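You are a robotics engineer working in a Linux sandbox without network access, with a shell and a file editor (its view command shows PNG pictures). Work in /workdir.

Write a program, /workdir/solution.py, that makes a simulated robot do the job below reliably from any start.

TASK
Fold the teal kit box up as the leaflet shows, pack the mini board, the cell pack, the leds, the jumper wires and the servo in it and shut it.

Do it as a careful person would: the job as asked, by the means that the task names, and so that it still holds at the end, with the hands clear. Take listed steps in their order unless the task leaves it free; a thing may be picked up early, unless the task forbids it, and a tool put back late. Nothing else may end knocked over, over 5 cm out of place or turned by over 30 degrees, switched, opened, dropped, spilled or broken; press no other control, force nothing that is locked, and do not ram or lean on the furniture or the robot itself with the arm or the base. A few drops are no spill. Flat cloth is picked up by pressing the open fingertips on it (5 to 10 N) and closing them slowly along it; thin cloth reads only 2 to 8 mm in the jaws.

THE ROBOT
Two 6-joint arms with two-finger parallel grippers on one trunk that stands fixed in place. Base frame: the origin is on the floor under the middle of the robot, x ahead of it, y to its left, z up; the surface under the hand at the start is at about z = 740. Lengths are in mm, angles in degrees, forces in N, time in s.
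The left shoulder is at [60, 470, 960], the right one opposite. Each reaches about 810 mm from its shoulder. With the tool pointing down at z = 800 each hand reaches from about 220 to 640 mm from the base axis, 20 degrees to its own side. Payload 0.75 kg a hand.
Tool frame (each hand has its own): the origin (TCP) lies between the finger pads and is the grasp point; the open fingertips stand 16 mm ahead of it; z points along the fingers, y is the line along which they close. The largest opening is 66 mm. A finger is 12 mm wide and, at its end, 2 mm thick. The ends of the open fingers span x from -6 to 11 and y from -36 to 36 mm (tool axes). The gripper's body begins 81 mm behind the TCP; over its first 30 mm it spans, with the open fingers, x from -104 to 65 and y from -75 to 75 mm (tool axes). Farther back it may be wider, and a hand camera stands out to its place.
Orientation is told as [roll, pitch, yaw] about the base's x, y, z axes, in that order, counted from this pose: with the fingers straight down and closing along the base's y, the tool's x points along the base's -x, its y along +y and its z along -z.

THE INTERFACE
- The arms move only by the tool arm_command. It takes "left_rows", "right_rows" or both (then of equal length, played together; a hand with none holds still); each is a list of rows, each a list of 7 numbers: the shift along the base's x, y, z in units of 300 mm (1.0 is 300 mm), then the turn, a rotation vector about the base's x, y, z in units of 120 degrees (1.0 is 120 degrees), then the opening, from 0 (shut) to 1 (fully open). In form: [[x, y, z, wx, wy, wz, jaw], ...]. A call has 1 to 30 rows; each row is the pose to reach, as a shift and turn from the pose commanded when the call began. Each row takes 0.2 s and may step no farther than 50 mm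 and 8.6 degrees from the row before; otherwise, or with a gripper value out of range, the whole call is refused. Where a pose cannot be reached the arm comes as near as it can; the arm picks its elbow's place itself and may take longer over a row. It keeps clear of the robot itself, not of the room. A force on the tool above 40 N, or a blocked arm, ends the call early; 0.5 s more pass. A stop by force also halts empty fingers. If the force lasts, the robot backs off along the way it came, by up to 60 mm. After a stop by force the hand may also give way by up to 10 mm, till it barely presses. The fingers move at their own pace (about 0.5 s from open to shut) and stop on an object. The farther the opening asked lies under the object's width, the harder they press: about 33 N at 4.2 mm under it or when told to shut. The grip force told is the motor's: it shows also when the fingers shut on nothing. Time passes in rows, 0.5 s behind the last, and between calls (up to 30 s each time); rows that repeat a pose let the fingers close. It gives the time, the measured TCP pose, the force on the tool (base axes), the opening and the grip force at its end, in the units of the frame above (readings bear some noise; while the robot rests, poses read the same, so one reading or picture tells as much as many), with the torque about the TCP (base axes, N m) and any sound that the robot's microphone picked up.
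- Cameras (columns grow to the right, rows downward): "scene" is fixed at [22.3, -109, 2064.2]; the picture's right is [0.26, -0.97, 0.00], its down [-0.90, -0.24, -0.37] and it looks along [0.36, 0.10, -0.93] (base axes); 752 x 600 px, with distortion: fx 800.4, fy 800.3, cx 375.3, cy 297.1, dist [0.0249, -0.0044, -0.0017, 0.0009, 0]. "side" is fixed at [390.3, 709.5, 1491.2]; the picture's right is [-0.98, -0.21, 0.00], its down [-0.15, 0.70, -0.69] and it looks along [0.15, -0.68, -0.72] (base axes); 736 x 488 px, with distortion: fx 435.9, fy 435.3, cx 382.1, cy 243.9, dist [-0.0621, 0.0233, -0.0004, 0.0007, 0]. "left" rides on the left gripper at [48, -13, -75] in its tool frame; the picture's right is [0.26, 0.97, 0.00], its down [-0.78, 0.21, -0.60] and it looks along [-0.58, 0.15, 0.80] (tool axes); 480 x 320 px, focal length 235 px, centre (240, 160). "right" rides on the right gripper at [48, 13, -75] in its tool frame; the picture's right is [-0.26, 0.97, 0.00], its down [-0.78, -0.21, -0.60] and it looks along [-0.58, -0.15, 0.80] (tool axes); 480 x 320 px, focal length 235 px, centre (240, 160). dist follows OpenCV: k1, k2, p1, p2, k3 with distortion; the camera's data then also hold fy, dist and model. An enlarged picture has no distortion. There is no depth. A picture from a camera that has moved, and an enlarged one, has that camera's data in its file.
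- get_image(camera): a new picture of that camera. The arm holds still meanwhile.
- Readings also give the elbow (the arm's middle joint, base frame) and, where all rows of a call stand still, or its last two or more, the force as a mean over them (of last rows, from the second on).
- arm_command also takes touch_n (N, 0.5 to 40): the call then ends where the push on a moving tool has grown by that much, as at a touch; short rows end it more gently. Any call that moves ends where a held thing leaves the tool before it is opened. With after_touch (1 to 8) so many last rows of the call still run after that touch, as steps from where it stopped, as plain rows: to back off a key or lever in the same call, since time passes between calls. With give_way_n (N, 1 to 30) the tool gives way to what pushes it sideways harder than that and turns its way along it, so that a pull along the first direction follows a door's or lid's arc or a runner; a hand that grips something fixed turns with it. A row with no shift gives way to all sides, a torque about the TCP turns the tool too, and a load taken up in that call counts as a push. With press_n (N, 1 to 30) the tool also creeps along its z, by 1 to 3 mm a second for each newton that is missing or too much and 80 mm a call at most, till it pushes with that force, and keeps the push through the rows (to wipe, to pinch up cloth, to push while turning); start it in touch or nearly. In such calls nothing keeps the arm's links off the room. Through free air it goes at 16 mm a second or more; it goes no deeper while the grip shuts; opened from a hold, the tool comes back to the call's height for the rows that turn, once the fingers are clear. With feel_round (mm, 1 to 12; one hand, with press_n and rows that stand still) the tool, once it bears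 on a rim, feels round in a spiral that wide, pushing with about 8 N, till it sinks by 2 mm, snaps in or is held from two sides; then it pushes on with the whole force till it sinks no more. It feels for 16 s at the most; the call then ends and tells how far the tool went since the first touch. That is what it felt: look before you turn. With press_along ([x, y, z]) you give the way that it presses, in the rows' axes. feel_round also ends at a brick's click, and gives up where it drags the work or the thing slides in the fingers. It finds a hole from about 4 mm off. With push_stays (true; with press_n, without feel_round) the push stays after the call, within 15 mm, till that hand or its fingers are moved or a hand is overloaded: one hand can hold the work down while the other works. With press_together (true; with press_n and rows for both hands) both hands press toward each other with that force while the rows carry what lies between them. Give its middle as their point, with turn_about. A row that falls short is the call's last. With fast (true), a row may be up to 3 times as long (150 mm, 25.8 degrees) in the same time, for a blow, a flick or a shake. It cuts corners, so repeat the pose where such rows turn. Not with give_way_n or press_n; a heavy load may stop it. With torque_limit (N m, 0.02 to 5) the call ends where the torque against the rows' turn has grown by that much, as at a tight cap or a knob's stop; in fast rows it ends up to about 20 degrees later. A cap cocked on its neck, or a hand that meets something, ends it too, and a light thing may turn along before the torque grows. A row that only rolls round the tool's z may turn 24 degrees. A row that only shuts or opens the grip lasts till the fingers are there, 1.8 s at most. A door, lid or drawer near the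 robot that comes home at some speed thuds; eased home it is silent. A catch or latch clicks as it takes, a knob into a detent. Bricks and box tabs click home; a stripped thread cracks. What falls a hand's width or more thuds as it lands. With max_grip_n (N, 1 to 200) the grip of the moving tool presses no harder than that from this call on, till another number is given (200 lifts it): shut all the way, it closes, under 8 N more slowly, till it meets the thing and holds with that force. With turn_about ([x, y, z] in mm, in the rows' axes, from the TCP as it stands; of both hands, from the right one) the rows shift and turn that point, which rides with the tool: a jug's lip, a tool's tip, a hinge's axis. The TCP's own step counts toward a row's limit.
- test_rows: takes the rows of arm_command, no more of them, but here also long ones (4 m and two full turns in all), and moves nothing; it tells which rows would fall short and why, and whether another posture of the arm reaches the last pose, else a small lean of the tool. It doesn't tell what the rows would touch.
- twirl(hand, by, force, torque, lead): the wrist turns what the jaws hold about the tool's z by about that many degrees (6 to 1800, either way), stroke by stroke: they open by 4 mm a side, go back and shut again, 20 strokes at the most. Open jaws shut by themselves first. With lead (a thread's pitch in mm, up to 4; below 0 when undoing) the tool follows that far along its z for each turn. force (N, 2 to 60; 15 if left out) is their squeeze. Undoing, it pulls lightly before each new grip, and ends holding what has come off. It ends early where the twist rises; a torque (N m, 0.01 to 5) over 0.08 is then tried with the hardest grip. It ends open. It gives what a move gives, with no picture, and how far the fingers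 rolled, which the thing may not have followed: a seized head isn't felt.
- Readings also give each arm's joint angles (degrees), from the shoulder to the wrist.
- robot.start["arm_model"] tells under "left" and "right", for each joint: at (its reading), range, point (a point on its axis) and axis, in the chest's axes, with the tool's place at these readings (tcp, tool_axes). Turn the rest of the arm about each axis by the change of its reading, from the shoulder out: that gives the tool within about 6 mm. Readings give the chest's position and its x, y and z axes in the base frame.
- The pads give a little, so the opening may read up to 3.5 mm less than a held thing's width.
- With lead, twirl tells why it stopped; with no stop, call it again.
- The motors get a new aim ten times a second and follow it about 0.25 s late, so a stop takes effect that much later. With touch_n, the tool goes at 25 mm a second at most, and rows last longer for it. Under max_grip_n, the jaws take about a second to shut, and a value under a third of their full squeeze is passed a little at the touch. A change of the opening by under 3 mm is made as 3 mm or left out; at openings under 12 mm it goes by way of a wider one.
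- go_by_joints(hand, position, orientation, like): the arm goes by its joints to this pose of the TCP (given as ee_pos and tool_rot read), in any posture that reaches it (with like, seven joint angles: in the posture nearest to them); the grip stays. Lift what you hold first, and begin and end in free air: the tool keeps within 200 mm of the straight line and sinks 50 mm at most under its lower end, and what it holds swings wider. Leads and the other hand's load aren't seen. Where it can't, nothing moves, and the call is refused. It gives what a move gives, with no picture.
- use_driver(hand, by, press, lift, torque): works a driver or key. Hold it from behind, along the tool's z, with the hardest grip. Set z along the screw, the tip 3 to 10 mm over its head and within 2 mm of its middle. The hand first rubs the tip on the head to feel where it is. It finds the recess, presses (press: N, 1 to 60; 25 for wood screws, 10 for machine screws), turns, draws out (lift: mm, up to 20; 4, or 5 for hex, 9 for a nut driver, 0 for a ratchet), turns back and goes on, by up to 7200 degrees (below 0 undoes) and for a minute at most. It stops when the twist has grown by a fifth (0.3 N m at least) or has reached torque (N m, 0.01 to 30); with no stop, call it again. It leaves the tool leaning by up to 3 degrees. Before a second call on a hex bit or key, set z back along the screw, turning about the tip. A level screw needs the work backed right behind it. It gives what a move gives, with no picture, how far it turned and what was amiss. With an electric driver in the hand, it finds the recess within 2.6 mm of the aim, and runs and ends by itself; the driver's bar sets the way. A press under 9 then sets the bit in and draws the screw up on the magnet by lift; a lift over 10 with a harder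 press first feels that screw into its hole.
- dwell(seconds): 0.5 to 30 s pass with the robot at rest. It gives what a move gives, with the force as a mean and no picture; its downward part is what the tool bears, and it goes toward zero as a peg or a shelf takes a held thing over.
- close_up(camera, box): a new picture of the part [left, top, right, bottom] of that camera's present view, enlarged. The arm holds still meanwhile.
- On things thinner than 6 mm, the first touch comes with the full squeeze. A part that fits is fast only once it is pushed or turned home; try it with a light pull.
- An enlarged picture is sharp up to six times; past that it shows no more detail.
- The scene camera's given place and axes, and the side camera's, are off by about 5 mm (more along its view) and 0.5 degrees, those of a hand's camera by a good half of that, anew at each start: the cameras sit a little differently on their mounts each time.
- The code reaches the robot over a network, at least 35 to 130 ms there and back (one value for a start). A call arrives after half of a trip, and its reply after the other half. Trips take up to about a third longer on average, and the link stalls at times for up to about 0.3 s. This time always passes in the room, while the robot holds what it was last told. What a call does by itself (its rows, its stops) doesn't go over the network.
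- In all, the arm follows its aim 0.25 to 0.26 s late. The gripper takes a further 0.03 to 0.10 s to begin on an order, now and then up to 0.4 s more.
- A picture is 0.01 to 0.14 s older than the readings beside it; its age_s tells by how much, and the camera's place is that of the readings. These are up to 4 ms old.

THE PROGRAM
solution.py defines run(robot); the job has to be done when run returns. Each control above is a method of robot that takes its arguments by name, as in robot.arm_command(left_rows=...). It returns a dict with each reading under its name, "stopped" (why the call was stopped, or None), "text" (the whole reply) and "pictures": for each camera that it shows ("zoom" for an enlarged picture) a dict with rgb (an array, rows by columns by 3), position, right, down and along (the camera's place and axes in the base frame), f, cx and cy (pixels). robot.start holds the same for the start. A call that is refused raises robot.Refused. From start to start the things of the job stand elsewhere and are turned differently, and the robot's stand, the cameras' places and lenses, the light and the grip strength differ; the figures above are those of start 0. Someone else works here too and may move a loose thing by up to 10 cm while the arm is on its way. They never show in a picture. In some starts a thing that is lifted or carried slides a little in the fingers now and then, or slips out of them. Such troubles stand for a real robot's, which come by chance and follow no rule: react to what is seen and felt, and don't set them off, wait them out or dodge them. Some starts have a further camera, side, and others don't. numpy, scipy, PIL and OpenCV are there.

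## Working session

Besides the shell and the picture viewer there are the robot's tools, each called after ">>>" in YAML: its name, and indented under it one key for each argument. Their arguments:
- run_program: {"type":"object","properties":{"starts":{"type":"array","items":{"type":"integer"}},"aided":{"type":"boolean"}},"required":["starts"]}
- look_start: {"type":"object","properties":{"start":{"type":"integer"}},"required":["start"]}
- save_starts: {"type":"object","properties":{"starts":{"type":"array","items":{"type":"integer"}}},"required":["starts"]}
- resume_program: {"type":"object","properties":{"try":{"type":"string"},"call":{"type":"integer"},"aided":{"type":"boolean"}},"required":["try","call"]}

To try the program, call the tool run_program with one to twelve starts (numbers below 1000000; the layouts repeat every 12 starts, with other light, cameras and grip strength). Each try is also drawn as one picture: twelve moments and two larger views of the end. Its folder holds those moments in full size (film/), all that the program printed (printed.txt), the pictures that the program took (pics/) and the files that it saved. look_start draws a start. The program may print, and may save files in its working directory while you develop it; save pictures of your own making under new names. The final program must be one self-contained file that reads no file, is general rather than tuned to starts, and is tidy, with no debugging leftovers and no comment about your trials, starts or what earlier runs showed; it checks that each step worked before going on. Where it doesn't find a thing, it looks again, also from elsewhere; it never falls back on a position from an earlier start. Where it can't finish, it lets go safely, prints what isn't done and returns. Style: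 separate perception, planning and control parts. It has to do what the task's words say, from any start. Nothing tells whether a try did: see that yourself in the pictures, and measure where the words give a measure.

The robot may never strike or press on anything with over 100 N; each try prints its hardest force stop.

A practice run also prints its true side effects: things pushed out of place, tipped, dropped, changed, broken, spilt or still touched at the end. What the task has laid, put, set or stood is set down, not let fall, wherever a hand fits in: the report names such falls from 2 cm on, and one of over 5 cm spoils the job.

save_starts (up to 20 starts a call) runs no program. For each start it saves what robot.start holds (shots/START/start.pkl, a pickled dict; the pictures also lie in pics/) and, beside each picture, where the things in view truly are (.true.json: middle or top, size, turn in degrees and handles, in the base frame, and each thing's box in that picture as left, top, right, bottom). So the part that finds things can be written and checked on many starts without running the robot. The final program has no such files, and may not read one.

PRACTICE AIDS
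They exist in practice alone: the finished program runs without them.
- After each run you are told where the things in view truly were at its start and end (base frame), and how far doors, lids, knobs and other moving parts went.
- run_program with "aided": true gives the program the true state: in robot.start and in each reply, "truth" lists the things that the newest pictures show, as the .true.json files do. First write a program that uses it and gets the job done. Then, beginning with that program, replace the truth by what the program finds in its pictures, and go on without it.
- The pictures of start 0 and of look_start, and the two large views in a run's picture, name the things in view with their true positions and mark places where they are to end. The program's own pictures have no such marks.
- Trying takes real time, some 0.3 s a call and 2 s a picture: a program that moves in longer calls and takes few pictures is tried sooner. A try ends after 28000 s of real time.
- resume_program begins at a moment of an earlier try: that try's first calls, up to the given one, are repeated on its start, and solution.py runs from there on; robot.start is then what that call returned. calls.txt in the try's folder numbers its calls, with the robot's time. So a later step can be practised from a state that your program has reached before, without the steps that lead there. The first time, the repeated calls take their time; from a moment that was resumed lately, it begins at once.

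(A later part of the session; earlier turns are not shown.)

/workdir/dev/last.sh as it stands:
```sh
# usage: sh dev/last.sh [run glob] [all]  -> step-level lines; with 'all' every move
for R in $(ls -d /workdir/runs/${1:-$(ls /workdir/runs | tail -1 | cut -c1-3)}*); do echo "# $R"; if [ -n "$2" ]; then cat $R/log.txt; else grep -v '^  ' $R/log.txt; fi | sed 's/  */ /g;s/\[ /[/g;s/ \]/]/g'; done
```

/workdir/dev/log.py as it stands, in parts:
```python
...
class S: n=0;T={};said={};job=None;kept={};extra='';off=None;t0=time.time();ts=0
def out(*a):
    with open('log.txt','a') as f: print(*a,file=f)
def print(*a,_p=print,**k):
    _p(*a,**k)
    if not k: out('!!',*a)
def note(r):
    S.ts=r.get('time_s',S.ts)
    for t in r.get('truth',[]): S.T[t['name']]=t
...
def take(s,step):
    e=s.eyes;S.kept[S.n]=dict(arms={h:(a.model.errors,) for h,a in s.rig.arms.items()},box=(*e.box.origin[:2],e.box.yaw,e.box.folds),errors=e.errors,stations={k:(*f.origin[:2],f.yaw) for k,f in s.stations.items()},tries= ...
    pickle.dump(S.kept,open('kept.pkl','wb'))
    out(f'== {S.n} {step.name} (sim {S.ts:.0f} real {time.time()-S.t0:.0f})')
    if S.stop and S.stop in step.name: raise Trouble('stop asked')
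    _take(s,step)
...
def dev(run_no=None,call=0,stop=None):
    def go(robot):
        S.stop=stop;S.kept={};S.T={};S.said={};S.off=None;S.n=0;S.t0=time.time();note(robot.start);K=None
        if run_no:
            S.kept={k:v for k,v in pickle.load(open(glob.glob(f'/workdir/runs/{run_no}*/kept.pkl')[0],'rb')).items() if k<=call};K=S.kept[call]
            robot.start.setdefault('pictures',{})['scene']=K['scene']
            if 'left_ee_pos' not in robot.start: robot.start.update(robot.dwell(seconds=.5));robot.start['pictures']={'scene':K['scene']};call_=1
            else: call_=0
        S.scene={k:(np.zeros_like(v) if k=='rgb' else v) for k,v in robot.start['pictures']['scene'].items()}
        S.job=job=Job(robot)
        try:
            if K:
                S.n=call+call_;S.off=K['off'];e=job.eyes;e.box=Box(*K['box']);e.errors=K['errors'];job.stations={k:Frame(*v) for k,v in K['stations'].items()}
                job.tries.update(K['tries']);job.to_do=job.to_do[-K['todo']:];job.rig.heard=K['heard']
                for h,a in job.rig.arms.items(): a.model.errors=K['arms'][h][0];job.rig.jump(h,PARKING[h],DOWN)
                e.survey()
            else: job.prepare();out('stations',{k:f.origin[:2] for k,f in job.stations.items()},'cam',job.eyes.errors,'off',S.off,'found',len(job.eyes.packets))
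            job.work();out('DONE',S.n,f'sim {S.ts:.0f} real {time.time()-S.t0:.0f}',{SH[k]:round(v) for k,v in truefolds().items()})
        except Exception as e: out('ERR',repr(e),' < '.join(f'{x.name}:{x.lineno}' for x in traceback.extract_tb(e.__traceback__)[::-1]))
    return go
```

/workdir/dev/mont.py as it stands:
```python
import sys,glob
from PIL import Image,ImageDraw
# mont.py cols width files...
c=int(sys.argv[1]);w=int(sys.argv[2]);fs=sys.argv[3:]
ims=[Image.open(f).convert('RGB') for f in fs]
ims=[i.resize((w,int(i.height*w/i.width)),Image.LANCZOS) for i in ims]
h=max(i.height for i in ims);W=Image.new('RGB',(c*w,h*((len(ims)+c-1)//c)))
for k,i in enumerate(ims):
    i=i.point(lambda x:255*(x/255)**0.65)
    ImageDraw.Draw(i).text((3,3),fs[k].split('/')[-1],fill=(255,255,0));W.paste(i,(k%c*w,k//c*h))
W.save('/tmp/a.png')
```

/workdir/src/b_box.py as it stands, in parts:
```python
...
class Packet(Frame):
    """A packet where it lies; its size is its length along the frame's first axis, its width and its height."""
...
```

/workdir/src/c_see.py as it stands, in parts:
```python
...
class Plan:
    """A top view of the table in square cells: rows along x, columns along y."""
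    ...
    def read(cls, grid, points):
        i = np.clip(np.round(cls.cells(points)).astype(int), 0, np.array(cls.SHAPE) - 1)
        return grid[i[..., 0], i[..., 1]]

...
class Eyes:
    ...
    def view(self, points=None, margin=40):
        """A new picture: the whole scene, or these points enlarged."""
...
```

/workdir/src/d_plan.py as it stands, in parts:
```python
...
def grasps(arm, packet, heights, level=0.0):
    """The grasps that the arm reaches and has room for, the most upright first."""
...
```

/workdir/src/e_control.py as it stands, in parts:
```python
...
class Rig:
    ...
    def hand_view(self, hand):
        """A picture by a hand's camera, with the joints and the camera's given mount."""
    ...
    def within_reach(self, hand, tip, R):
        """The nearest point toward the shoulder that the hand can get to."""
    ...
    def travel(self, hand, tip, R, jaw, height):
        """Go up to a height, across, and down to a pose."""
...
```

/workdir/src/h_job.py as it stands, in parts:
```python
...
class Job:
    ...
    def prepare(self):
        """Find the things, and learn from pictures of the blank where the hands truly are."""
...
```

View /workdir/runs/044_start6/film.png

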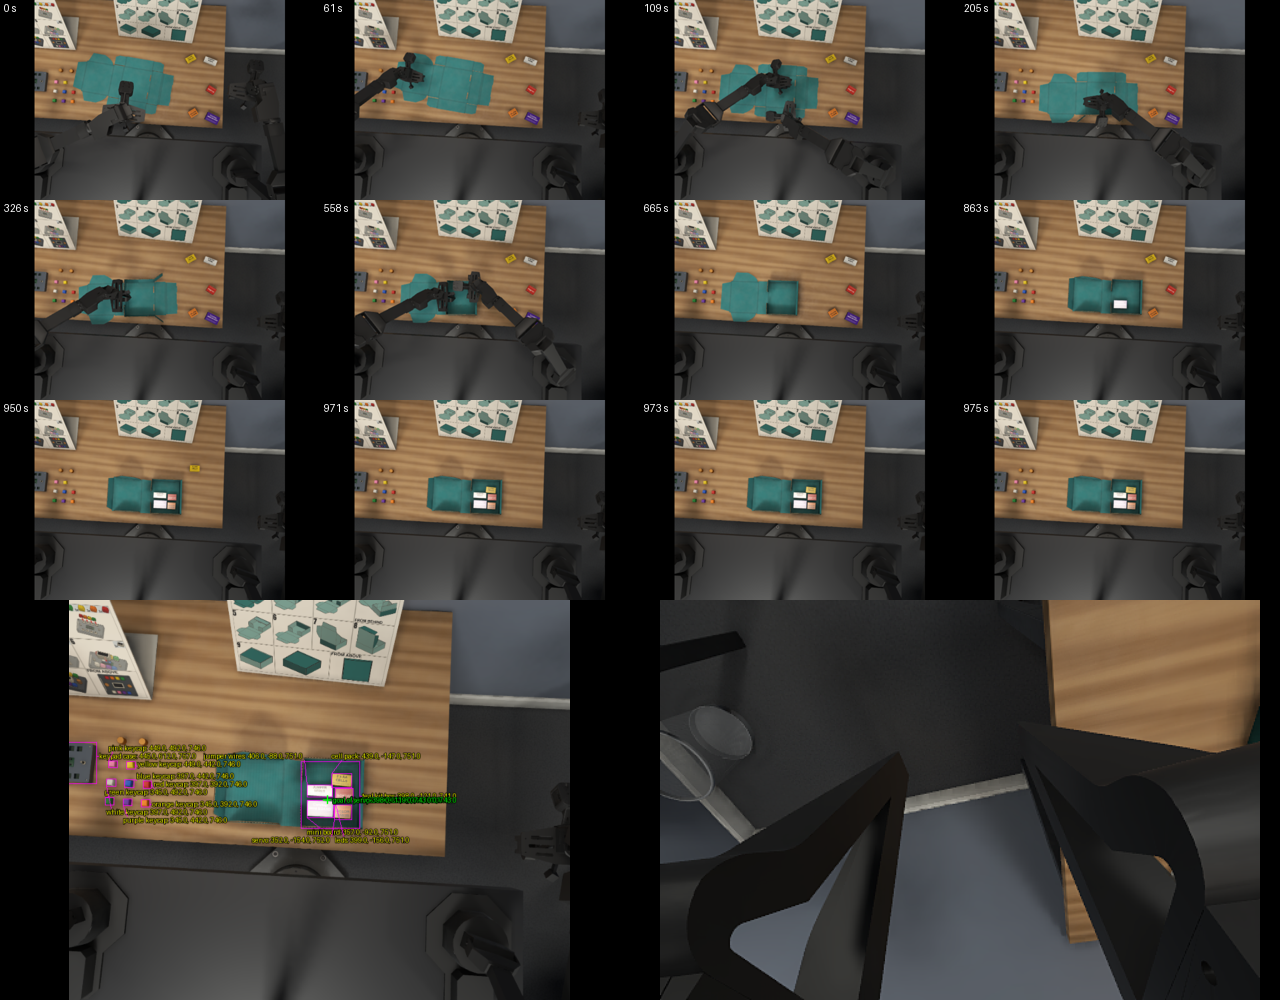

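```bash
cd /workdir && ls runs/044*/pics | tail -40 | tr '\n' ' '; ls runs/044*/pics | wc -l; cat dev/load.py; sh dev/last.sh 044 all | sed -n '/== 509/,$p' | head -90
```

```text
660_scene.json 660_scene.png 661_zoom.json 661_zoom.png 662_zoom.json 662_zoom.png 663_scene.json 663_scene.png 664_zoom.json 664_zoom.png 665_zoom.json 665_zoom.png 666_scene.json 666_scene.png 667_zoom.json 667_zoom.png 668_zoom.json 668_zoom.png 669_scene.json 669_scene.png 670_zoom.json 670_zoom.png 671_zoom.json 671_zoom.png 672_scene.json 672_scene.png 673_zoom.json 673_zoom.png 674_zoom.json 674_zoom.png 675_scene.json 675_scene.png 676_zoom.json 676_zoom.png 677_zoom.json 677_zoom.png 678_scene.json 678_scene.png 679_zoom.json 679_zoom.png 318
import glob,pickle,json,time,os,sys
for _f in sorted(glob.glob('/workdir/src/[a-y]*.py')): exec(compile(open(_f).read(),_f,'exec'))
np.set_printoptions(precision=1,suppress=True,linewidth=200)
def pic(f):
    j=json.load(open(f[:-4]+'.json'));j['rgb']=cv2.imread(f)[...,::-1].copy();return j
def overlay(view,box,k=1):
    im=view.rgb.copy();im[np.isnan(view.card)]//=3
    px=np.stack(np.meshgrid(np.arange(im.shape[1]),np.arange(im.shape[0])),-1)
    m=cast(view.place,view.rays(px),box.placings())[1].reshape(im.shape[:2]).astype(np.uint8)
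    im[cv2.morphologyEx(m,cv2.MORPH_GRADIENT,np.ones((2,2)))>0]=(255,0,255);return im
== 509 pack the mini board (sim 839 real 472)
 510 transfer:39 R -118,-266,58 e -3,-1,-1 F 2,1,2 | 
 hand sees mini board [0.8 1.6] 1 
 512 carry:61 R -110,-251,2 e -2,-0,-2 F 1,1,3 | 
 513 carry:62 R -108,-251,5 e -1,-0,-1 F -2,-1,-4 | 
 514 carry:63 R -106,-250,6 e 0,0,0 F -0,-1,1 w42.8 | 
 515 carry:64 R -39,30,78 e -1,-3,-4 F -4,-5,0 w42.8 | BW=29 
 516 look [411.4 -131.7] 1.5 q0.71 err [-0.4 -1. 0.4] WT=81(94) LID=1(12)
 517 carry:71 R -39,30,14 e -1,-2,-3 F 2,0,1 w42.8 | 
 518 carry:72 R -37,34,9 e -0,-1,4 F -6,-8,13 w42.8 | box(398,-123,0 y1 t0) 
 519 carry:73 R -36,35,3 e 1,-1,-2 F -3,-3,1 | 
 520 carry:74 R -39,30,64 e -1,-3,-5 F -1,-0,-3 | 
 521 take:87 R -38,30,165 e 0,-3,-5 F -1,0,-3 | 
 523 look [411.3 -130.3] 1.4 q0.65 err [-0.6 -0.5 0.3] WT=81(94) LID=0(12)
== 525 pack the servo (sim 862 real 487)
 526 transfer:39 R -76,-162,100 e -2,-2,-2 F 1,1,2 | 
 hand sees servo [0.1 -0.1] 0 
 528 carry:61 R -82,-149,3 e -1,-1,-1 F 2,0,2 | 
 529 carry:62 R -81,-149,3 e -2,-1,-2 F -4,-3,1 | 
 530 carry:63 R -80,-149,3 e -1,-1,-2 F -2,-3,3 w34.8 | 
 531 carry:64 R -45,-33,80 e -2,-3,-3 F -4,-4,-0 w34.8 | 
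 532 look [411.3 -130.2] 1.4 q0.61 err [-0.6 -0.5 0.3] WT=81(94) LID=0(12)
 533 carry:71 R -44,-31,15 e -1,-1,-2 F 2,1,1 w34.8 | 
 534 carry:72 R -43,-30,6 e -2,-1,1 F -6,-5,11 w34.8 | 
 535 carry:73 R -42,-30,2 e -0,-1,-3 F -3,-4,2 | BW=27 
 536 carry:74 R -44,-32,65 e -1,-2,-4 F -1,-1,-3 | 
 537 take:87 R -43,-34,166 e -0,-3,-4 F -0,-0,-4 | 
 539 look [410.5 -129.7] 1.0 q0.57 err [-1.3 0. -0.2] WT=81(94) LID=-0(12)
== 541 pack the leds (sim 884 real 503)
 542 transfer:39 R 41,-258,57 e -3,1,-2 F 1,-0,2 | 
 hand sees leds [-0.7 1.7] 0 
 544 carry:61 R 46,-246,1 e -4,-1,-3 F -1,-1,1 | 
 545 carry:62 R 52,-244,3 e -3,1,-3 F -6,-0,1 | 
 546 carry:63 R 53,-245,3 e -2,1,-3 F -4,-1,1 w32.1 | 
 547 carry:64 R 2,-34,79 e -2,-3,-4 F -6,-5,1 w32.1 | 
 548 look [410.3 -129.9] 1.0 q0.50 err [-1.5 -0.2 -0.2] WT=81(94) LID=-0(12)
 549 carry:71 R 3,-32,14 e -1,-1,-3 F 2,1,2 w32.1 | 
 550 carry:72 R 4,-31,6 e -2,-1,1 F -7,-6,11 w32.1 | 
 551 carry:73 R 5,-30,3 e -1,-0,-2 F -5,-4,2 | 
 552 carry:74 R 2,-34,65 e -3,-3,-4 F -1,-1,-3 | 
 553 take:87 R 4,-34,167 e -0,-3,-3 F -1,-0,-3 | 
 555 look [411. -129.3] 1.1 q0.54 err [-0.8 -0.5 -0.1] WT=81(94) LID=-0(12)
== 557 pack the jumper wires (sim 906 real 519)
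 558 transfer:39 R 207,-254,57 e -2,1,-2 F 2,-1,2 | 
 hand sees jumper wires [-1.7 1.4] 0 
 560 carry:61 R 210,-239,3 e -1,1,-1 F 2,0,2 | 
 561 carry:62 R 210,-239,4 e -3,2,-1 F -11,-1,3 | 
 562 carry:63 R 212,-240,4 e -1,2,-1 F 2,0,3 w28.3 | 
 563 carry:64 R 10,32,78 e -2,-2,-4 F -6,-6,-0 w28.3 | 
 564 look [411. -129.3] 1.1 q0.50 err [-0.8 -0.5 -0.1] WT=81(94) LID=-0(12)
 565 carry:71 R 10,32,15 e -2,-2,-2 F 2,1,2 w28.3 | 
 566 carry:72 R 12,34,6 e -2,-2,1 F -6,-6,9 w28.3 | box(398,-121,0 y1 t0) 
 567 carry:73 R 13,34,3 e -1,-1,-2 F -6,-6,1 | 
 568 carry:74 R 11,32,64 e -1,-2,-5 F -0,-1,-4 | 
 569 take:87 R 13,32,167 e 1,-2,-3 F -2,-0,-3 | 
 571 look [411.5 -128.4] 1.1 q0.54 err [-1.3 -0.6 -0.1] WT=81(94) LID=-0(12)
== 573 pack the cell pack (sim 930 real 537)
 574 transfer:39 R 211,-138,55 e -1,0,-2 F 1,1,2 | 
 hand sees cell pack [-2. 1.2] 1 
 576 carry:61 R 221,-132,3 e -1,-2,-2 F -9,-4,1 | 
 577 carry:62 R 222,-130,6 e -1,-1,-1 F -11,-4,1 | 
 578 carry:63 R 222,-130,5 e -1,-1,-1 F -7,-3,2 w52.8 | 
 579 carry:64 R 167,-156,17 e 0,-2,-5 F 10,2,-4 w52.8 | 
 580 carry:71 R 164,-156,11 e -2,-1,-4 F -2,-0,0 w52.8 | 
 581 carry:72 R 169,-154,6 e 0,-1,3 F -8,-3,7 w52.8 | 
 582 carry:73 R 170,-154,3 e 1,-1,-0 F -2,-2,1 | 
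 583 carry:74 R 152,-155,63 e -2,-0,-3 F 7,3,-3 | 
 584 take:87 R 152,-155,166 e -1,-1,-4 F -0,0,-2 | 
 586 look [411.5 -128.3] 1.1 q0.54 err [-1.3 -0.6 -0.1] WT=81(94) LID=-0(12)
== 588 pack the cell pack (sim 949 real 550)
 589 transfer:39 R 165,-168,58 e -3,1,-1 F 2,1,2 | 
 hand sees cell pack [-1. 1.1] 0 
 591 carry:61 R 165,-154,1 e -2,0,-3 F 3,1,2 | 
 592 carry:62 R 167,-153,4 e -2,2,-3 F -9,-3,2 | 
 593 carry:63 R 167,-153,4 e -2,2,-3 F -6,-2,2 w31.0 | 
 594 carry:64 R 43,-25,79 e -2,-0,-4 F 7,6,-3 w31.0 | 
!! pack the cell pack: the box does not look as it should
 603 let_go:95 R 43,-25,79 e -2,-0,-4 F 7,7,-3 | 
 604 let_go:97 R 41,-26,143 e -2,-1,-6 F 0,-1,-2 | 
 605 take:87 R 41,-26,165 e -2,-1,-5 F -1,-1,-3 | 
 607 look [411.5 -128.4] 1.1 q0.54 err [-1.3 -0.6 -0.1] WT=81(94) LID=-0(12)
== 609 find the mini board (sim 970 real 571)
 610 look [411.5 -128.4] 1.1 q0.54 err [-1.3 -0.6 -0.1] WT=81(94) LID=-0(12)
== 612 find the mini board (sim 970 real 574)
 613 look [411.5 -128.4] 1.1 q0.54 err [-1.3 -0.6 -0.1] WT=81(94) LID=-0(12)
== 615 find the mini board (sim 970 real 576)
 616 look [411.5 -128.4] 1.1 q0.55 err [-1.3 -0.6 -0.1] WT=81(94) LID=-0(12)
== 618 find the mini board (sim 970 real 579)
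 619 look [411.5 -128.4] 1.0 q0.54 err [-1.3 -0.6 -0.1] WT=81(94) LID=-0(12)
== 621 find the mini board (sim 970 real 582)
```

```bash
cd /workdir && ls runs/044*/pics/*.png | sed 's/.*\///' | tr '\n' ' ' ; python3 dev/mont.py 2 640 runs/044*/pics/676_zoom.png runs/044*/pics/677_zoom.png
```

```text
000_left.png 000_right.png 000_scene.png 000_side.png 003_scene.png 004_zoom.png 006_left.png 009_left.png 011_left.png 013_left.png 015_left.png 018_left.png 020_left.png 023_left.png 025_left.png 027_left.png 031_zoom.png 034_right.png 036_right.png 038_right.png 041_right.png 043_right.png 045_right.png 048_right.png 050_right.png 052_right.png 055_right.png 058_zoom.png 059_scene.png 060_zoom.png 061_scene.png 062_zoom.png 068_zoom.png 072_zoom.png 077_zoom.png 079_zoom.png 084_zoom.png 091_zoom.png 094_zoom.png 097_zoom.png 121_zoom.png 135_zoom.png 138_zoom.png 141_zoom.png 157_zoom.png 158_scene.png 159_zoom.png 165_zoom.png 168_zoom.png 171_zoom.png 173_zoom.png 180_zoom.png 183_zoom.png 187_zoom.png 203_zoom.png 219_zoom.png 221_zoom.png 224_zoom.png 237_zoom.png 239_zoom.png 242_zoom.png 254_zoom.png 257_zoom.png 260_zoom.png 272_zoom.png 274_zoom.png 278_zoom.png 290_zoom.png 292_zoom.png 295_zoom.png 309_zoom.png 312_zoom.png 315_zoom.png 329_zoom.png 331_zoom.png 334_zoom.png 374_zoom.png 376_zoom.png 379_zoom.png 414_zoom.png 416_zoom.png 419_zoom.png 454_zoom.png 455_scene.png 456_zoom.png 458_zoom.png 465_zoom.png 466_scene.png 467_zoom.png 469_zoom.png 476_zoom.png 478_zoom.png 481_zoom.png 501_zoom.png 504_zoom.png 507_zoom.png 525_zoom.png 528_zoom.png 531_zoom.png 545_zoom.png 547_zoom.png 550_zoom.png 559_zoom.png 560_scene.png 561_zoom.png 563_right.png 568_zoom.png 575_zoom.png 576_scene.png 577_zoom.png 579_right.png 584_zoom.png 591_zoom.png 592_scene.png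 593_zoom.png 595_right.png 600_zoom.png 607_zoom.png 608_scene.png 609_zoom.png 611_right.png 616_zoom.png 623_zoom.png 624_scene.png 625_zoom.png 627_right.png 638_zoom.png 639_scene.png 640_zoom.png 642_right.png 647_zoom.png 648_scene.png 649_zoom.png 650_scene.png 651_zoom.png 652_scene.png 653_zoom.png 654_scene.png 659_zoom.png 660_scene.png 661_zoom.png 662_zoom.png 663_scene.png 664_zoom.png 665_zoom.png 666_scene.png 667_zoom.png 668_zoom.png 669_scene.png 670_zoom.png 671_zoom.png 672_scene.png 673_zoom.png 674_zoom.png 675_scene.png 676_zoom.png 677_zoom.png 678_scene.png 679_zoom.png 
```

View /tmp/a.png

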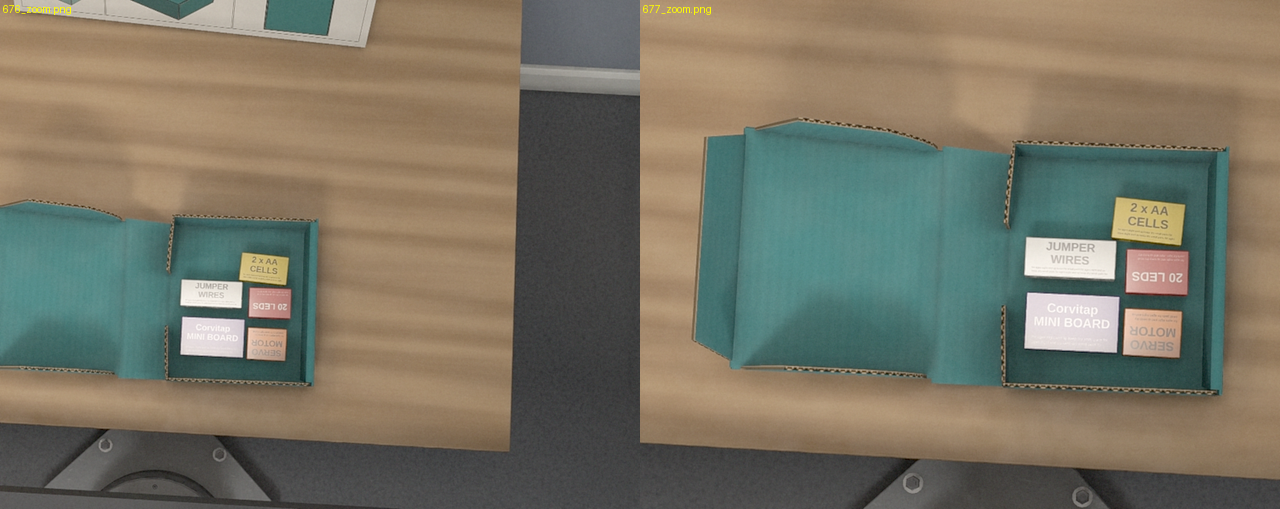

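>>> save_starts:
  starts: [100,101,102,103,104,105,106,107,108,109,110,111,112,113,114,115,116,117,118,119]

```text
shots/100: start.pkl, pics/000_scene.true.json, pics/000_right.true.json, pics/000_left.true.json, pics/000_side.true.json
shots/101: start.pkl, pics/000_scene.true.json, pics/000_right.true.json, pics/000_left.true.json, pics/000_side.true.json
shots/102: start.pkl, pics/000_scene.true.json, pics/000_right.true.json, pics/000_left.true.json, pics/000_side.true.json
shots/103: start.pkl, pics/000_scene.true.json, pics/000_right.true.json, pics/000_left.true.json, pics/000_side.true.json
shots/104: start.pkl, pics/000_scene.true.json, pics/000_right.true.json, pics/000_left.true.json, pics/000_side.true.json
shots/105: start.pkl, pics/000_scene.true.json, pics/000_right.true.json, pics/000_left.true.json, pics/000_side.true.json
shots/106: start.pkl, pics/000_scene.true.json, pics/000_right.true.json, pics/000_left.true.json, pics/000_side.true.json
shots/107: start.pkl, pics/000_scene.true.json, pics/000_right.true.json, pics/000_left.true.json, pics/000_side.true.json
shots/108: start.pkl, pics/000_scene.true.json, pics/000_right.true.json, pics/000_left.true.json, pics/000_side.true.json
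shots/109: start.pkl, pics/000_scene.true.json, pics/000_right.true.json, pics/000_left.true.json, pics/000_side.true.json
shots/110: start.pkl, pics/000_scene.true.json, pics/000_right.true.json, pics/000_left.true.json, pics/000_side.true.json
shots/111: start.pkl, pics/000_scene.true.json, pics/000_right.true.json, pics/000_left.true.json, pics/000_side.true.json
shots/112: start.pkl, pics/000_scene.true.json, pics/000_right.true.json, pics/000_left.true.json, pics/000_side.true.json
shots/113: start.pkl, pics/000_scene.true.json, pics/000_right.true.json, pics/000_left.true.json, pics/000_side.true.json
shots/114: start.pkl, pics/000_scene.true.json, pics/000_right.true.json, pics/000_left.true.json, pics/000_side.true.json
shots/115: start.pkl, pics/000_scene.true.json, pics/000_right.true.json, pics/000_left.true.json, pics/000_side.true.json
shots/116: start.pkl, pics/000_scene.true.json, pics/000_right.true.json, pics/000_left.true.json, pics/000_side.true.json
shots/117: start.pkl, pics/000_scene.true.json, pics/000_right.true.json, pics/000_left.true.json, pics/000_side.true.json
shots/118: start.pkl, pics/000_scene.true.json, pics/000_right.true.json, pics/000_left.true.json, pics/000_side.true.json
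shots/119: start.pkl, pics/000_scene.true.json, pics/000_right.true.json, pics/000_left.true.json, pics/000_side.true.json
```

```bash
cd /workdir; python3 - <<'E'
import sys;sys.path.insert(0,'dev')
from load import *
ims=[]
for s in range(100,120):
    im=cv2.imread(f'shots/{s}/pics/000_scene.png');im=cv2.resize(im,(376,300),interpolation=cv2.INTER_AREA)[10:240]
    cv2.putText(im,str(s),(3,14),0,.5,(0,255,255));ims.append(im)
cv2.imwrite('/tmp/a.png',np.vstack([np.hstack(ims[i:i+4]) for i in range(0,20,4)]))
print(open('shots/100/pics/000_scene.true.json').read()[:600])
E
```

```text
{"time_s": 0.0, "things": [{"name": "teal kit box", "centre": [438.0, 108.0, 741.0], "size": [183.0, 163.0, 3.0], "yaw": 13.0, "tilt": 0, "foot_top_z": [740.0, 743.0], "box": [279, 296, 386, 387]}, {"name": "mini board", "centre": [393.0, -211.0, 748.0], "size": [72.0, 44.0, 17.0], "yaw": -26.0, "tilt": 0, "foot_top_z": [740.0, 757.0], "box": [390, 204, 418, 233]}, {"name": "teal kit box inside", "top": [437.0, 110.0, 743.0], "size": [156.0, 126.0], "yaw": 13.0}, {"name": "cell pack", "centre": [513.0, -192.0, 748.0], "size": [54.0, 32.0, 16.0], "yaw": -170.0, "tilt": 0, "foot_top_z": [740.0, 
```

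View /tmp/a.png

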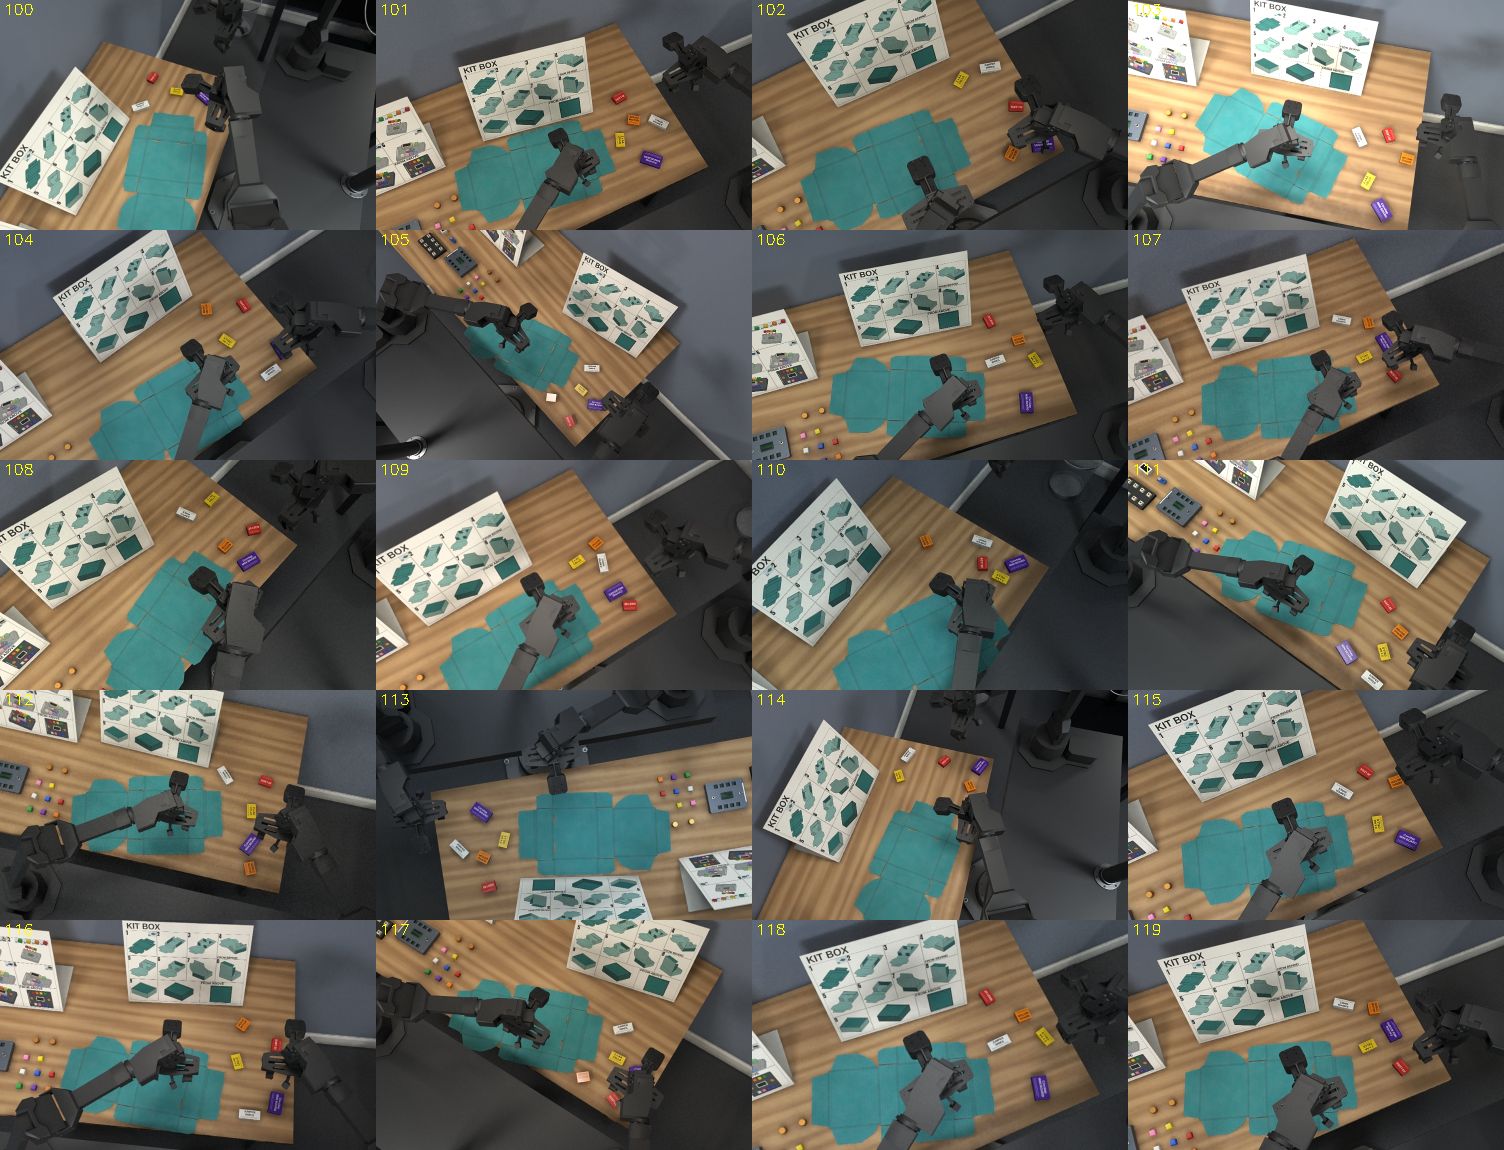

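```bash
cd /workdir && sh dev/last.sh 044 all > /tmp/l.txt; sed -n '/== 54 /,/== 134 /p' /tmp/l.txt | cut -c1-170; sed -n '/== 251 /,/== 329 /p' /tmp/l.txt| cut -c1-170; sed -n '/== 407 /,/== 427 /p' /tmp/l.txt| cut -c1-170
```

```text
== 54 move the box for the near wall (sim 53 real 36)
 55 press:28 L 1,200,97 e 1,0,-3 F -4,3,1 | 
 56 press:32 L -1,200,14 e -1,-0,-1 F 1,0,2 | 
 57 press:33 L -1,199,3 e -1,-1,1 F -2,1,19 | 
 58 press:28 R -1,-164,97 e -1,1,-3 F -4,-6,-0 | 
 59 look [475.3 43.7] -6.9 q0.84 err [-0.6 -0.5 -0.] 
 60 press:32 R -2,-164,12 e -2,1,-3 F 1,1,2 | 
 61 press:33 R -3,-165,2 e -3,-0,-1 F -4,-6,17 | 
 62 look [475.2 43.7] -6.9 q0.84 err [-0.6 -0.5 -0.] 
 63 drag:69 L -2,183,3 e 1,2,0 F -4,8,12 R -5,-186,1 e -1,-2,-0 F 4,8,6 | box(459,34,1 y-7 t0) 
 64 drag:74 L -2,183,3 e 2,5,0 F -6,8,14 R -5,-186,1 e -2,-3,-0 F -7,-6,20 | 
 65 drag:74 L -1,182,3 e 4,7,0 F 4,6,12 R -5,-186,1 e -3,-5,-1 F -11,-7,20 | 
 66 look [473.2 27.5] -7.1 q0.83 err [-0.6 0.2 -0.2] 
 67 drag:69 L -57,179,4 e 0,2,1 F 9,0,2 R -15,-190,2 e -1,-0,1 F 4,7,6 | box(430,21,1 y-1 t0) 
 68 look [444.9 14.4] -1.6 q0.85 err [0.1 0.1 -0.8] 
 69 drag:69 L -23,194,4 e -1,0,0 F 8,-1,7 R -7,-179,2 e -1,-2,-0 F 5,7,7 | box(425,17,1 y0 t0) 
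 70 drag:74 L -24,194,3 e -2,0,-1 F 1,4,8 R -7,-179,1 e -2,-5,-1 F -7,-4,18 | 
 71 drag:74 L -24,193,3 e -4,0,-1 F -4,6,18 R -7,-179,1 e -4,-7,-1 F -12,-10,22 | 
 72 look [439.5 10.5] -0.3 q0.84 err [-0.4 0.3 -0.5] 
 73 drag:79 L -15,199,90 e -0,2,-3 F -1,-0,-4 R -6,-177,89 e -1,-2,-2 F -1,-1,-4 | 
 74 take:87 L -15,199,168 e -0,2,-2 F -0,-1,-3 | 
 76 take:87 R -5,-176,167 e 0,-1,-3 F -1,0,-3 | 
 78 look [439.5 10.4] -0.3 q0.87 err [-0.3 0.2 -0.5] 
== 78 fold the near wall (sim 85 real 59)
 79 press:28 L 31,-46,85 e -1,-0,-0 F -7,7,1 | 
 80 look [439.5 10.4] -0.3 q0.92 err [-0.3 0.2 -0.5] 
 81 press:32 L 32,-46,15 e 0,-0,-0 F -4,5,3 | 
 82 press:33 L 32,-48,2 e 0,-2,-0 F 2,0,26 | 
 83 look [439.5 10.4] -0.3 q0.90 err [-0.4 0.2 -0.5] 
 84 lift_edge:105 R -126,-60,15 e -2,-2,-1 F 0,0,1 | 
 85 lift_edge:106 R -126,-61,5 e -2,-3,-1 F -1,-2,12 | 
 86 lift_edge:110 R -115,-61,5 e 2,-3,-0 F -6,-6,5 | 
 87 lift_edge:112 L 33,-47,2 e 1,-1,-0 F 1,6,24 R -114,-61,5 e 1,0,-0 F -11,-4,3 | 
 88 lift_edge:117 R -69,-79,43 e 32,-18,0 F -1,-2,-3 | NW=7 
 89 lift_edge:120 L 32,-47,2 e -0,-1,-0 F -2,2,20 R -122,-59,33 e 0,-1,-3 F 1,2,2 | 
 90 lift_edge:105 R -121,-59,75 e 1,-1,-5 F -0,-1,-4 | 
 91 lift_edge:105 R -126,-62,15 e -2,-4,-2 F 0,-0,2 | 
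 92 lift_edge:106 R -126,-61,5 e -2,-3,-0 F 0,-1,11 | 
 93 lift_edge:110 R -114,-62,5 e 3,-4,-0 F -4,-2,1 | 
 94 lift_edge:112 L 32,-48,2 e 0,-2,-0 F 6,3,26 R -113,-62,5 e 1,-0,-0 F -13,-3,4 | 
 95 lift_edge:117 R -83,-69,41 e 16,-7,-1 F -6,1,-3 | NW=60 
 96 lift_edge:120 L 32,-48,2 e -0,-2,-1 F 2,0,20 R -124,-60,30 e -2,-2,-4 F 1,2,1 | NW=27 
 97 press:28 L 32,-49,3 e 0,-1,1 F -4,5,3 | 
 98 press:28 L 31,-46,25 e -1,2,-5 F 8,-7,-4 | 
 99 press:28 L 50,32,27 e 0,0,-3 F -5,3,2 | 
 100 press:32 L 49,33,14 e -1,1,-2 F -8,5,3 | 
 101 press:33 L 51,32,2 e 1,-0,-1 F 2,-2,23 | 
 102 look [440. 9.7] -0.3 q0.89 err [0.2 -0.5 -0.5] NW=16(27)
 103 fold_over:144 R -111,-51,10 e 6,-4,-0 F -4,-5,2 | 
 104 fold_over:145 R -42,-49,36 e -0,-3,-4 F -9,-7,8 | NW=137 nfe=-4 nbe=-4 
 105 fold_over:151 R -38,-49,29 e -3,-3,-1 F -15,-11,19 | NW=146 nfe=-23 nbe=-23 
 106 fold_over:151 R -33,-49,20 e -1,-3,-3 F -11,-9,22 | NW=160 nfe=-72 nbe=-72 
 107 fold_over:152 R -77,-47,49 e 1,-1,-2 F 4,7,-2 | NW=83 nfe=-36 nbe=-36 
 108 fold_over:153 R -79,-48,82 e -1,-1,-3 F -1,-1,-3 | 
 109 take:87 L 51,32,4 e 1,0,1 F -7,5,4 | 
 110 take:87 L 52,33,164 e 1,1,-6 F 1,-1,-3 | 
 112 take:87 R -78,-47,168 e 0,-0,-2 F -0,-0,-4 | 
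114 look [440.5 9.3] -0.2 q0.87 err [-0.3 0. -0.4] NW=83 nfe=-36 nbe=-24(-36)
== 114 fold the near wall (sim 143 real 92)
 115 press:28 L 49,35,83 e -1,3,-2 F -8,5,0 | 
 116 look [440.6 9.3] -0.2 q0.90 err [-0.3 0. -0.4] nbe=-24(-36)
 117 press:32 L 51,33,15 e 1,1,-2 F 0,0,2 | 
 118 press:33 L 51,32,3 e 1,0,-0 F 0,2,24 | box(427,15,0 y0 t0) 
 119 look [441.6 8.] -0.2 q0.91 err [-0.2 -0.2 -0.4] nbe=-24(-36)
 120 fold_wall:176 R -128,-48,72 e -4,-3,-3 F -1,-3,2 | 
 121 fold_over:144 R -111,-51,10 e 7,-4,0 F -4,-5,2 | 
 122 fold_over:145 R -36,-52,34 e 6,-6,-6 F -6,-5,3 | NW=145 
 123 fold_over:151 R -30,-51,22 e 3,-6,-4 F -7,-6,14 | NW=160 nfe=-73 nbe=-73 
 124 fold_over:151 R -29,-51,22 e 2,-6,3 F -11,-14,28 | NW=161 nbe=-78 
 125 fold_over:152 R -77,-46,50 e 1,0,-1 F 5,6,-4 | NW=89 nfe=-38 nbe=-40 
 126 fold_over:153 R -78,-48,83 e 0,-1,-2 F 0,-1,-3 | 
 127 take:87 L 49,34,3 e -1,0,-0 F -5,5,6 | 
 128 take:87 L 51,34,163 e 1,1,-7 F 0,0,-3 | 
 130 take:87 R -78,-49,168 e 1,-2,-2 F -2,-0,-4 | 
132 look [441.8 7.7] -0.2 q0.69 err [-0. -0.5 -0.4] NW=88 nfe=-15(-38) nbe=-39
== 134 move the box for the far wall (sim 175 real 111)
== 251 crease the wall's top (sim 389 real 237)
 252 press:28 L -2,-103,129 e -2,0,-1 F -5,8,0 | 
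 253 look [398.3 10.2] 4.1 q0.72 err [-0.5 -0.1 -0.1] 
 254 press:32 L -1,-104,18 e -1,-1,1 F -4,6,4 | 
 255 press:33 L -2,-105,4 e -2,-2,-1 F -4,7,25 | 
 256 look [398.4 9.7] 4.1 q0.71 err [-0.4 -0.5 -0.1] 
 257 lift_edge:105 R -4,-175,15 e -4,1,-3 F 1,1,1 | 
 258 lift_edge:106 R -4,-175,5 e -4,1,-1 F -1,0,11 | 
 259 lift_edge:110 R -2,-169,6 e -2,-0,-1 F -7,-9,7 | 
 260 lift_edge:112 L -2,-104,3 e -2,-2,-2 F -2,10,23 R -2,-169,6 e 1,0,0 F -4,-13,6 | 
 261 lift_edge:117 R -2,-155,45 e -0,-5,-4 F -2,-12,1 | WT=26 IW=15 
 262 lift_edge:120 L -1,-104,4 e -1,-1,-1 F -4,8,22 R -0,-175,37 e -0,-1,-0 F 1,1,2 | WT=7 IW=-1 
 263 crease_wall_top:257 R -0,-194,84 e -0,1,-1 F 5,1,-4 | WT=10 IW=1 
 264 crease_wall_top:258 L -1,-63,57 e 1,-2,-1 F 3,-6,-4 | box(384,16,1 y4 t0) 
 265 take:87 L -1,-61,167 e 0,-0,-3 F -1,-0,-3 | 
 267 take:87 R -1,-195,171 e -1,0,1 F -1,0,-3 | 
269 look [398.5 8.9] 4.0 q0.73 err [-0.3 -0.3 -0.2] FW=5(-0) WT=3(10) IW=-0
== 269 crease the wall's top (sim 423 real 253)
 270 press:28 L -1,-104,130 e -1,-1,-0 F -6,7,1 | 
 271 look [398.4 9.1] 4.0 q0.73 err [-0.4 -0.2 -0.2] FW=5(-0) WT=3(10)
 272 press:32 L -1,-103,18 e -1,-0,1 F -4,7,3 | 
 273 press:33 L 0,-104,3 e 0,-1,-2 F -1,3,23 | 
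 274 look [398.8 8.] 4.0 q0.70 err [-1. -0.2 -0.2] FW=5(-0) WT=3(10)
 275 lift_edge:105 R -1,-177,17 e -1,-1,-1 F 1,1,3 | 
 276 lift_edge:106 R -3,-178,5 e -3,-2,-1 F -3,-3,8 | 
 277 lift_edge:110 R -5,-165,5 e -5,4,-1 F -6,-8,4 | 
 278 lift_edge:112 L -0,-103,2 e 0,-1,-2 F -0,8,23 R -5,-165,6 e -0,0,0 F -6,-13,4 | 
 279 lift_edge:117 R -10,-141,45 e -5,6,-4 F 1,-4,-4 | WT=44 IW=12 
 280 lift_edge:120 L -1,-103,3 e -0,-1,-2 F -1,4,20 R 0,-174,36 e 0,0,-2 F 1,-0,2 | WT=18 IW=0 
 281 crease_wall_top:257 R -0,-196,84 e -0,-1,-1 F 5,2,-3 | WT=48 
 282 crease_wall_top:258 L -1,-61,57 e -0,-1,-1 F 5,-7,-3 | 
 283 take:87 L -0,-60,166 e 0,0,-4 F -1,0,-4 | 
 285 take:87 R -0,-196,168 e -0,-1,-2 F -1,-0,-3 | 
287 look [399.3 7.4] 4.0 q0.75 err [-0.5 -0.8 -0.2] FW=0 WT=27(47) IW=24(1)
== 287 fold the front wall (sim 457 real 268)
 288 press:28 L -0,43,98 e -0,1,-2 F -3,6,1 | 
 289 look [399.2 7.6] 4.0 q0.75 err [-0.6 -0.7 -0.2] WT=27(47) IW=24(1)
 290 press:32 L -3,42,15 e -3,0,-1 F 1,-2,2 | 
 291 press:33 L -0,43,3 e -0,1,-0 F -3,5,24 | box(385,14,0 y4 t0) 
 292 look [399.4 6.7] 4.0 q0.75 err [-0.4 -0.5 -0.2] WT=27(47) IW=24(1)
 293 fold_front:283 R -4,-188,72 e -4,-2,-5 F -5,-1,2 | 
 294 fold_front:288 R -1,-153,130 e -0,-1,-3 F 6,4,-1 | FW=38 
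 295 square_walls:268 R -73,-35,43 e -0,-0,-1 F 1,2,2 | 
 296 square_walls:269 R -57,-35,43 e -1,-0,-1 F -6,-6,3 | NW=92 nfe=88 
 297 square_walls:270 R -74,-44,132 e -1,1,-2 F -1,-0,-3 | NW=90 nfe=86 
 298 square_walls:268 R 72,-35,45 e -0,-0,1 F 1,1,2 | 
 299 square_walls:269 R 61,-39,39 e 4,-4,-5 F 13,7,-5 | FAR=92 ffe=88 
 300 square_walls:270 R 72,-47,130 e -0,-2,-4 F -1,-0,-3 | box(384,12,0 y3 t0) FAR=89 ffe=86 
 301 fold_front:291 R -2,-138,68 e -2,4,-2 F -4,-4,2 | FW=44 WT=52 IW=2 
 302 fold_front:296 R -1,-112,69 e -1,1,-4 F -4,-3,2 | FW=59 WT=59 
 303 fold_front:296 R -1,-89,68 e -1,0,-3 F -6,-3,2 | nfe=88 FW=71 WT=61 ffe=88 
 304 fold_front:296 R -1,-64,62 e -1,1,-0 F -4,-7,3 w57.2 | nfe=90 FW=90 WT=55 ffe=90 
 305 fold_front:296 R 1,-61,52 e 1,-1,-1 F -5,-8,5 | WT=77 IW=7 
 306 fold_front:296 R 1,-61,43 e 2,-1,-1 F -4,-7,6 | WT=92 IW=12 
 307 fold_front:296 R 1,-62,33 e 2,-1,-1 F -2,-7,7 | WT=97 IW=27 
 310 fold_front:296 R 3,-69,23 e 3,-2,0 F -3,-6,7 | IW=53 STOP:stopped in row 2 (right hand): the held thing left the tool;
 313 seat_tabs:306 R 3,-71,21 e 3,-4,1 F -6,-12,5 | IW=60 STOP:stopped in row 3 (right hand): the held thing left the tool;
 314 seat_tabs:306 R 4,-74,23 e 4,1,2 F 6,3,-2 w17.7 | WT=77 IW=90 
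 315 seat_tabs:306 R 3,-76,23 e 3,-0,2 F 6,0,-0 w12.2 | WT=70 IW=104 
 316 seat_tabs:306 R 3,-79,22 e 3,-3,1 F 6,-2,0 w9.1 | IW=110 
 317 seat_tabs:306 R 3,-78,23 e 4,-2,2 F 6,-2,0 w10.1 | 
 318 seat_tabs:306 R 2,-79,23 e 2,-0,2 F -2,-9,3 w8.6 | WT=78 IW=102 
 319 seat_tabs:306 R -2,-76,16 e -2,-1,-3 F -1,-0,2 | IW=101 
 320 seat_tabs:306 R -1,-80,15 e -1,-2,-4 F 5,7,-0 w8.7 | WT=80 heard:click, click
 321 seat_tabs:306 R -1,-79,82 e -1,-2,-3 F 3,4,-2 | IW=99 
 322 seat_tabs:310 R -1,-77,61 e -1,0,0 F 2,2,29 | WT=90 IW=90 
 323 seat_tabs:311 R -2,-80,80 e -2,-3,-5 F -1,-1,-2 | 
 324 take:87 L -1,40,3 e 0,-2,1 F -2,5,6 | box(385,10,0 y3 t0) 
 325 take:87 L 1,43,165 e 2,1,-5 F -0,1,-3 | 
 327 take:87 R -1,-78,166 e -1,-1,-4 F -1,-0,-3 | 
329 look [400.5 3.9] 3.4 q0.88 err [0.7 -0.3 0.2] NW=89 FAR=91(89) FW=90 WT=6(90) IW=96(89)
== 329 fold the front wall (sim 529 real 306)
== 407 move the box for the lid (sim 664 real 376)
 408 tow:86 R -8,-84,92 e -3,1,-1 F -0,-0,2 | 
 409 look [401.1 -2.3] 1.3 q0.90 err [1.3 -0.6 0.2] WT=81(94)
 410 tow:89 R -2,-76,46 e -2,2,2 F -5,-6,9 w9.3 | box(385,6,2 y1 t1) WT=95 
 411 tow:90 R 4,-210,46 e 0,5,2 F 4,5,2 w8.6 | box(396,-122,11 y0 t7) 
 412 tow:92 R -0,-78,45 e -0,0,1 F 3,3,-2 | box(396,-122,1 y0 t0) 
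 413 tow:93 R -9,-86,92 e -3,-1,-2 F -0,0,-3 | 
 414 take:87 R -8,-87,167 e -3,-2,-3 F -0,-1,-4 | 
 416 look [411. -128.4] 0.5 q0.85 err [0.2 0.4 0.3] WT=81(95)
== 418 move the box for the lid (sim 680 real 385)
 419 tow:86 R -6,-86,90 e -1,-2,-3 F -0,-1,1 | 
 420 look [410.9 -128.4] 0.5 q0.80 err [0.1 0.4 0.3] WT=81(95)
 421 tow:89 R -1,-80,42 e -1,-2,-2 F -3,-4,6 w8.9 | box(396,-121,6 y1 t4) 
 422 tow:90 R -2,-87,42 e -0,1,-2 F 4,5,-1 w8.7 | box(395,-127,9 y1 t6) 
 423 tow:92 R 0,-78,43 e 0,-0,-1 F 2,3,-2 | box(395,-127,1 y1 t0) 
 424 tow:93 R -7,-88,89 e -2,-3,-3 F -0,1,-2 | 
 425 take:87 R -5,-89,167 e -0,-4,-3 F -0,-0,-2 | 
 427 look [409.7 -133.5] 1.1 q0.78 err [-0.1 0.3 -0.1] WT=81(95)
== 427 fold the near wing (sim 694 real 391)
```

```bash
cd /workdir && cat > dev/collect.py <<'E'
from log import *
import log
def run(robot):
    S.stop=None;S.T={};S.said={};S.off=None;S.n=0;S.t0=time.time();note(robot.start)
    S.job=job=Job(robot);data=[]
    try:
        job.prepare();e=job.eyes;rig=job.rig
        out('stations',{k:f.origin[:2] for k,f in job.stations.items()},'cam',e.errors,'off',S.off,'found',len(e.packets))
        T={n:Packet(n,S.T[n]['centre'][0]+S.off[0],S.T[n]['centre'][1]+S.off[1],S.T[n]['yaw'],PACKETS[n].size) for n in PACKETS}
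        def keep(kind,v): data.append((kind,cv2.imencode('.png',v.rgb)[1],v.place,v.axes,v.focal,v.centre,v.dist))
        keep('whole',e.view());keep('near',e.view(np.array([p.origin for p in T.values()]),70))
        keep('wide',e.view(np.array([[x,y,TABLE] for x in (260,700) for y in (-450,0)]),70))
        for n,p in T.items():
            g=grasps(rig.right,p,np.zeros(Plan.SHAPE,np.float32))[0]
            rig.travel('right',rig.within_reach('right',g.tip+55*Z+14*g.R[:,0],g.R),g.R,OPENING,110)
            keep(n,rig.hand_view('right')[0])
        pickle.dump((data,{n:(*p.origin[:2],p.yaw) for n,p in T.items()},(*e.box.origin[:2],e.box.yaw)),open('data.pkl','wb'))
    except Exception as e: out('ERR',repr(e),' < '.join(f'{x.name}:{x.lineno}' for x in traceback.extract_tb(e.__traceback__)[::-1]))
E
cat > solution.py <<'E'
import sys; sys.path.insert(0,'/workdir/dev')
from collect import run
E
```

```text
(no output)
```

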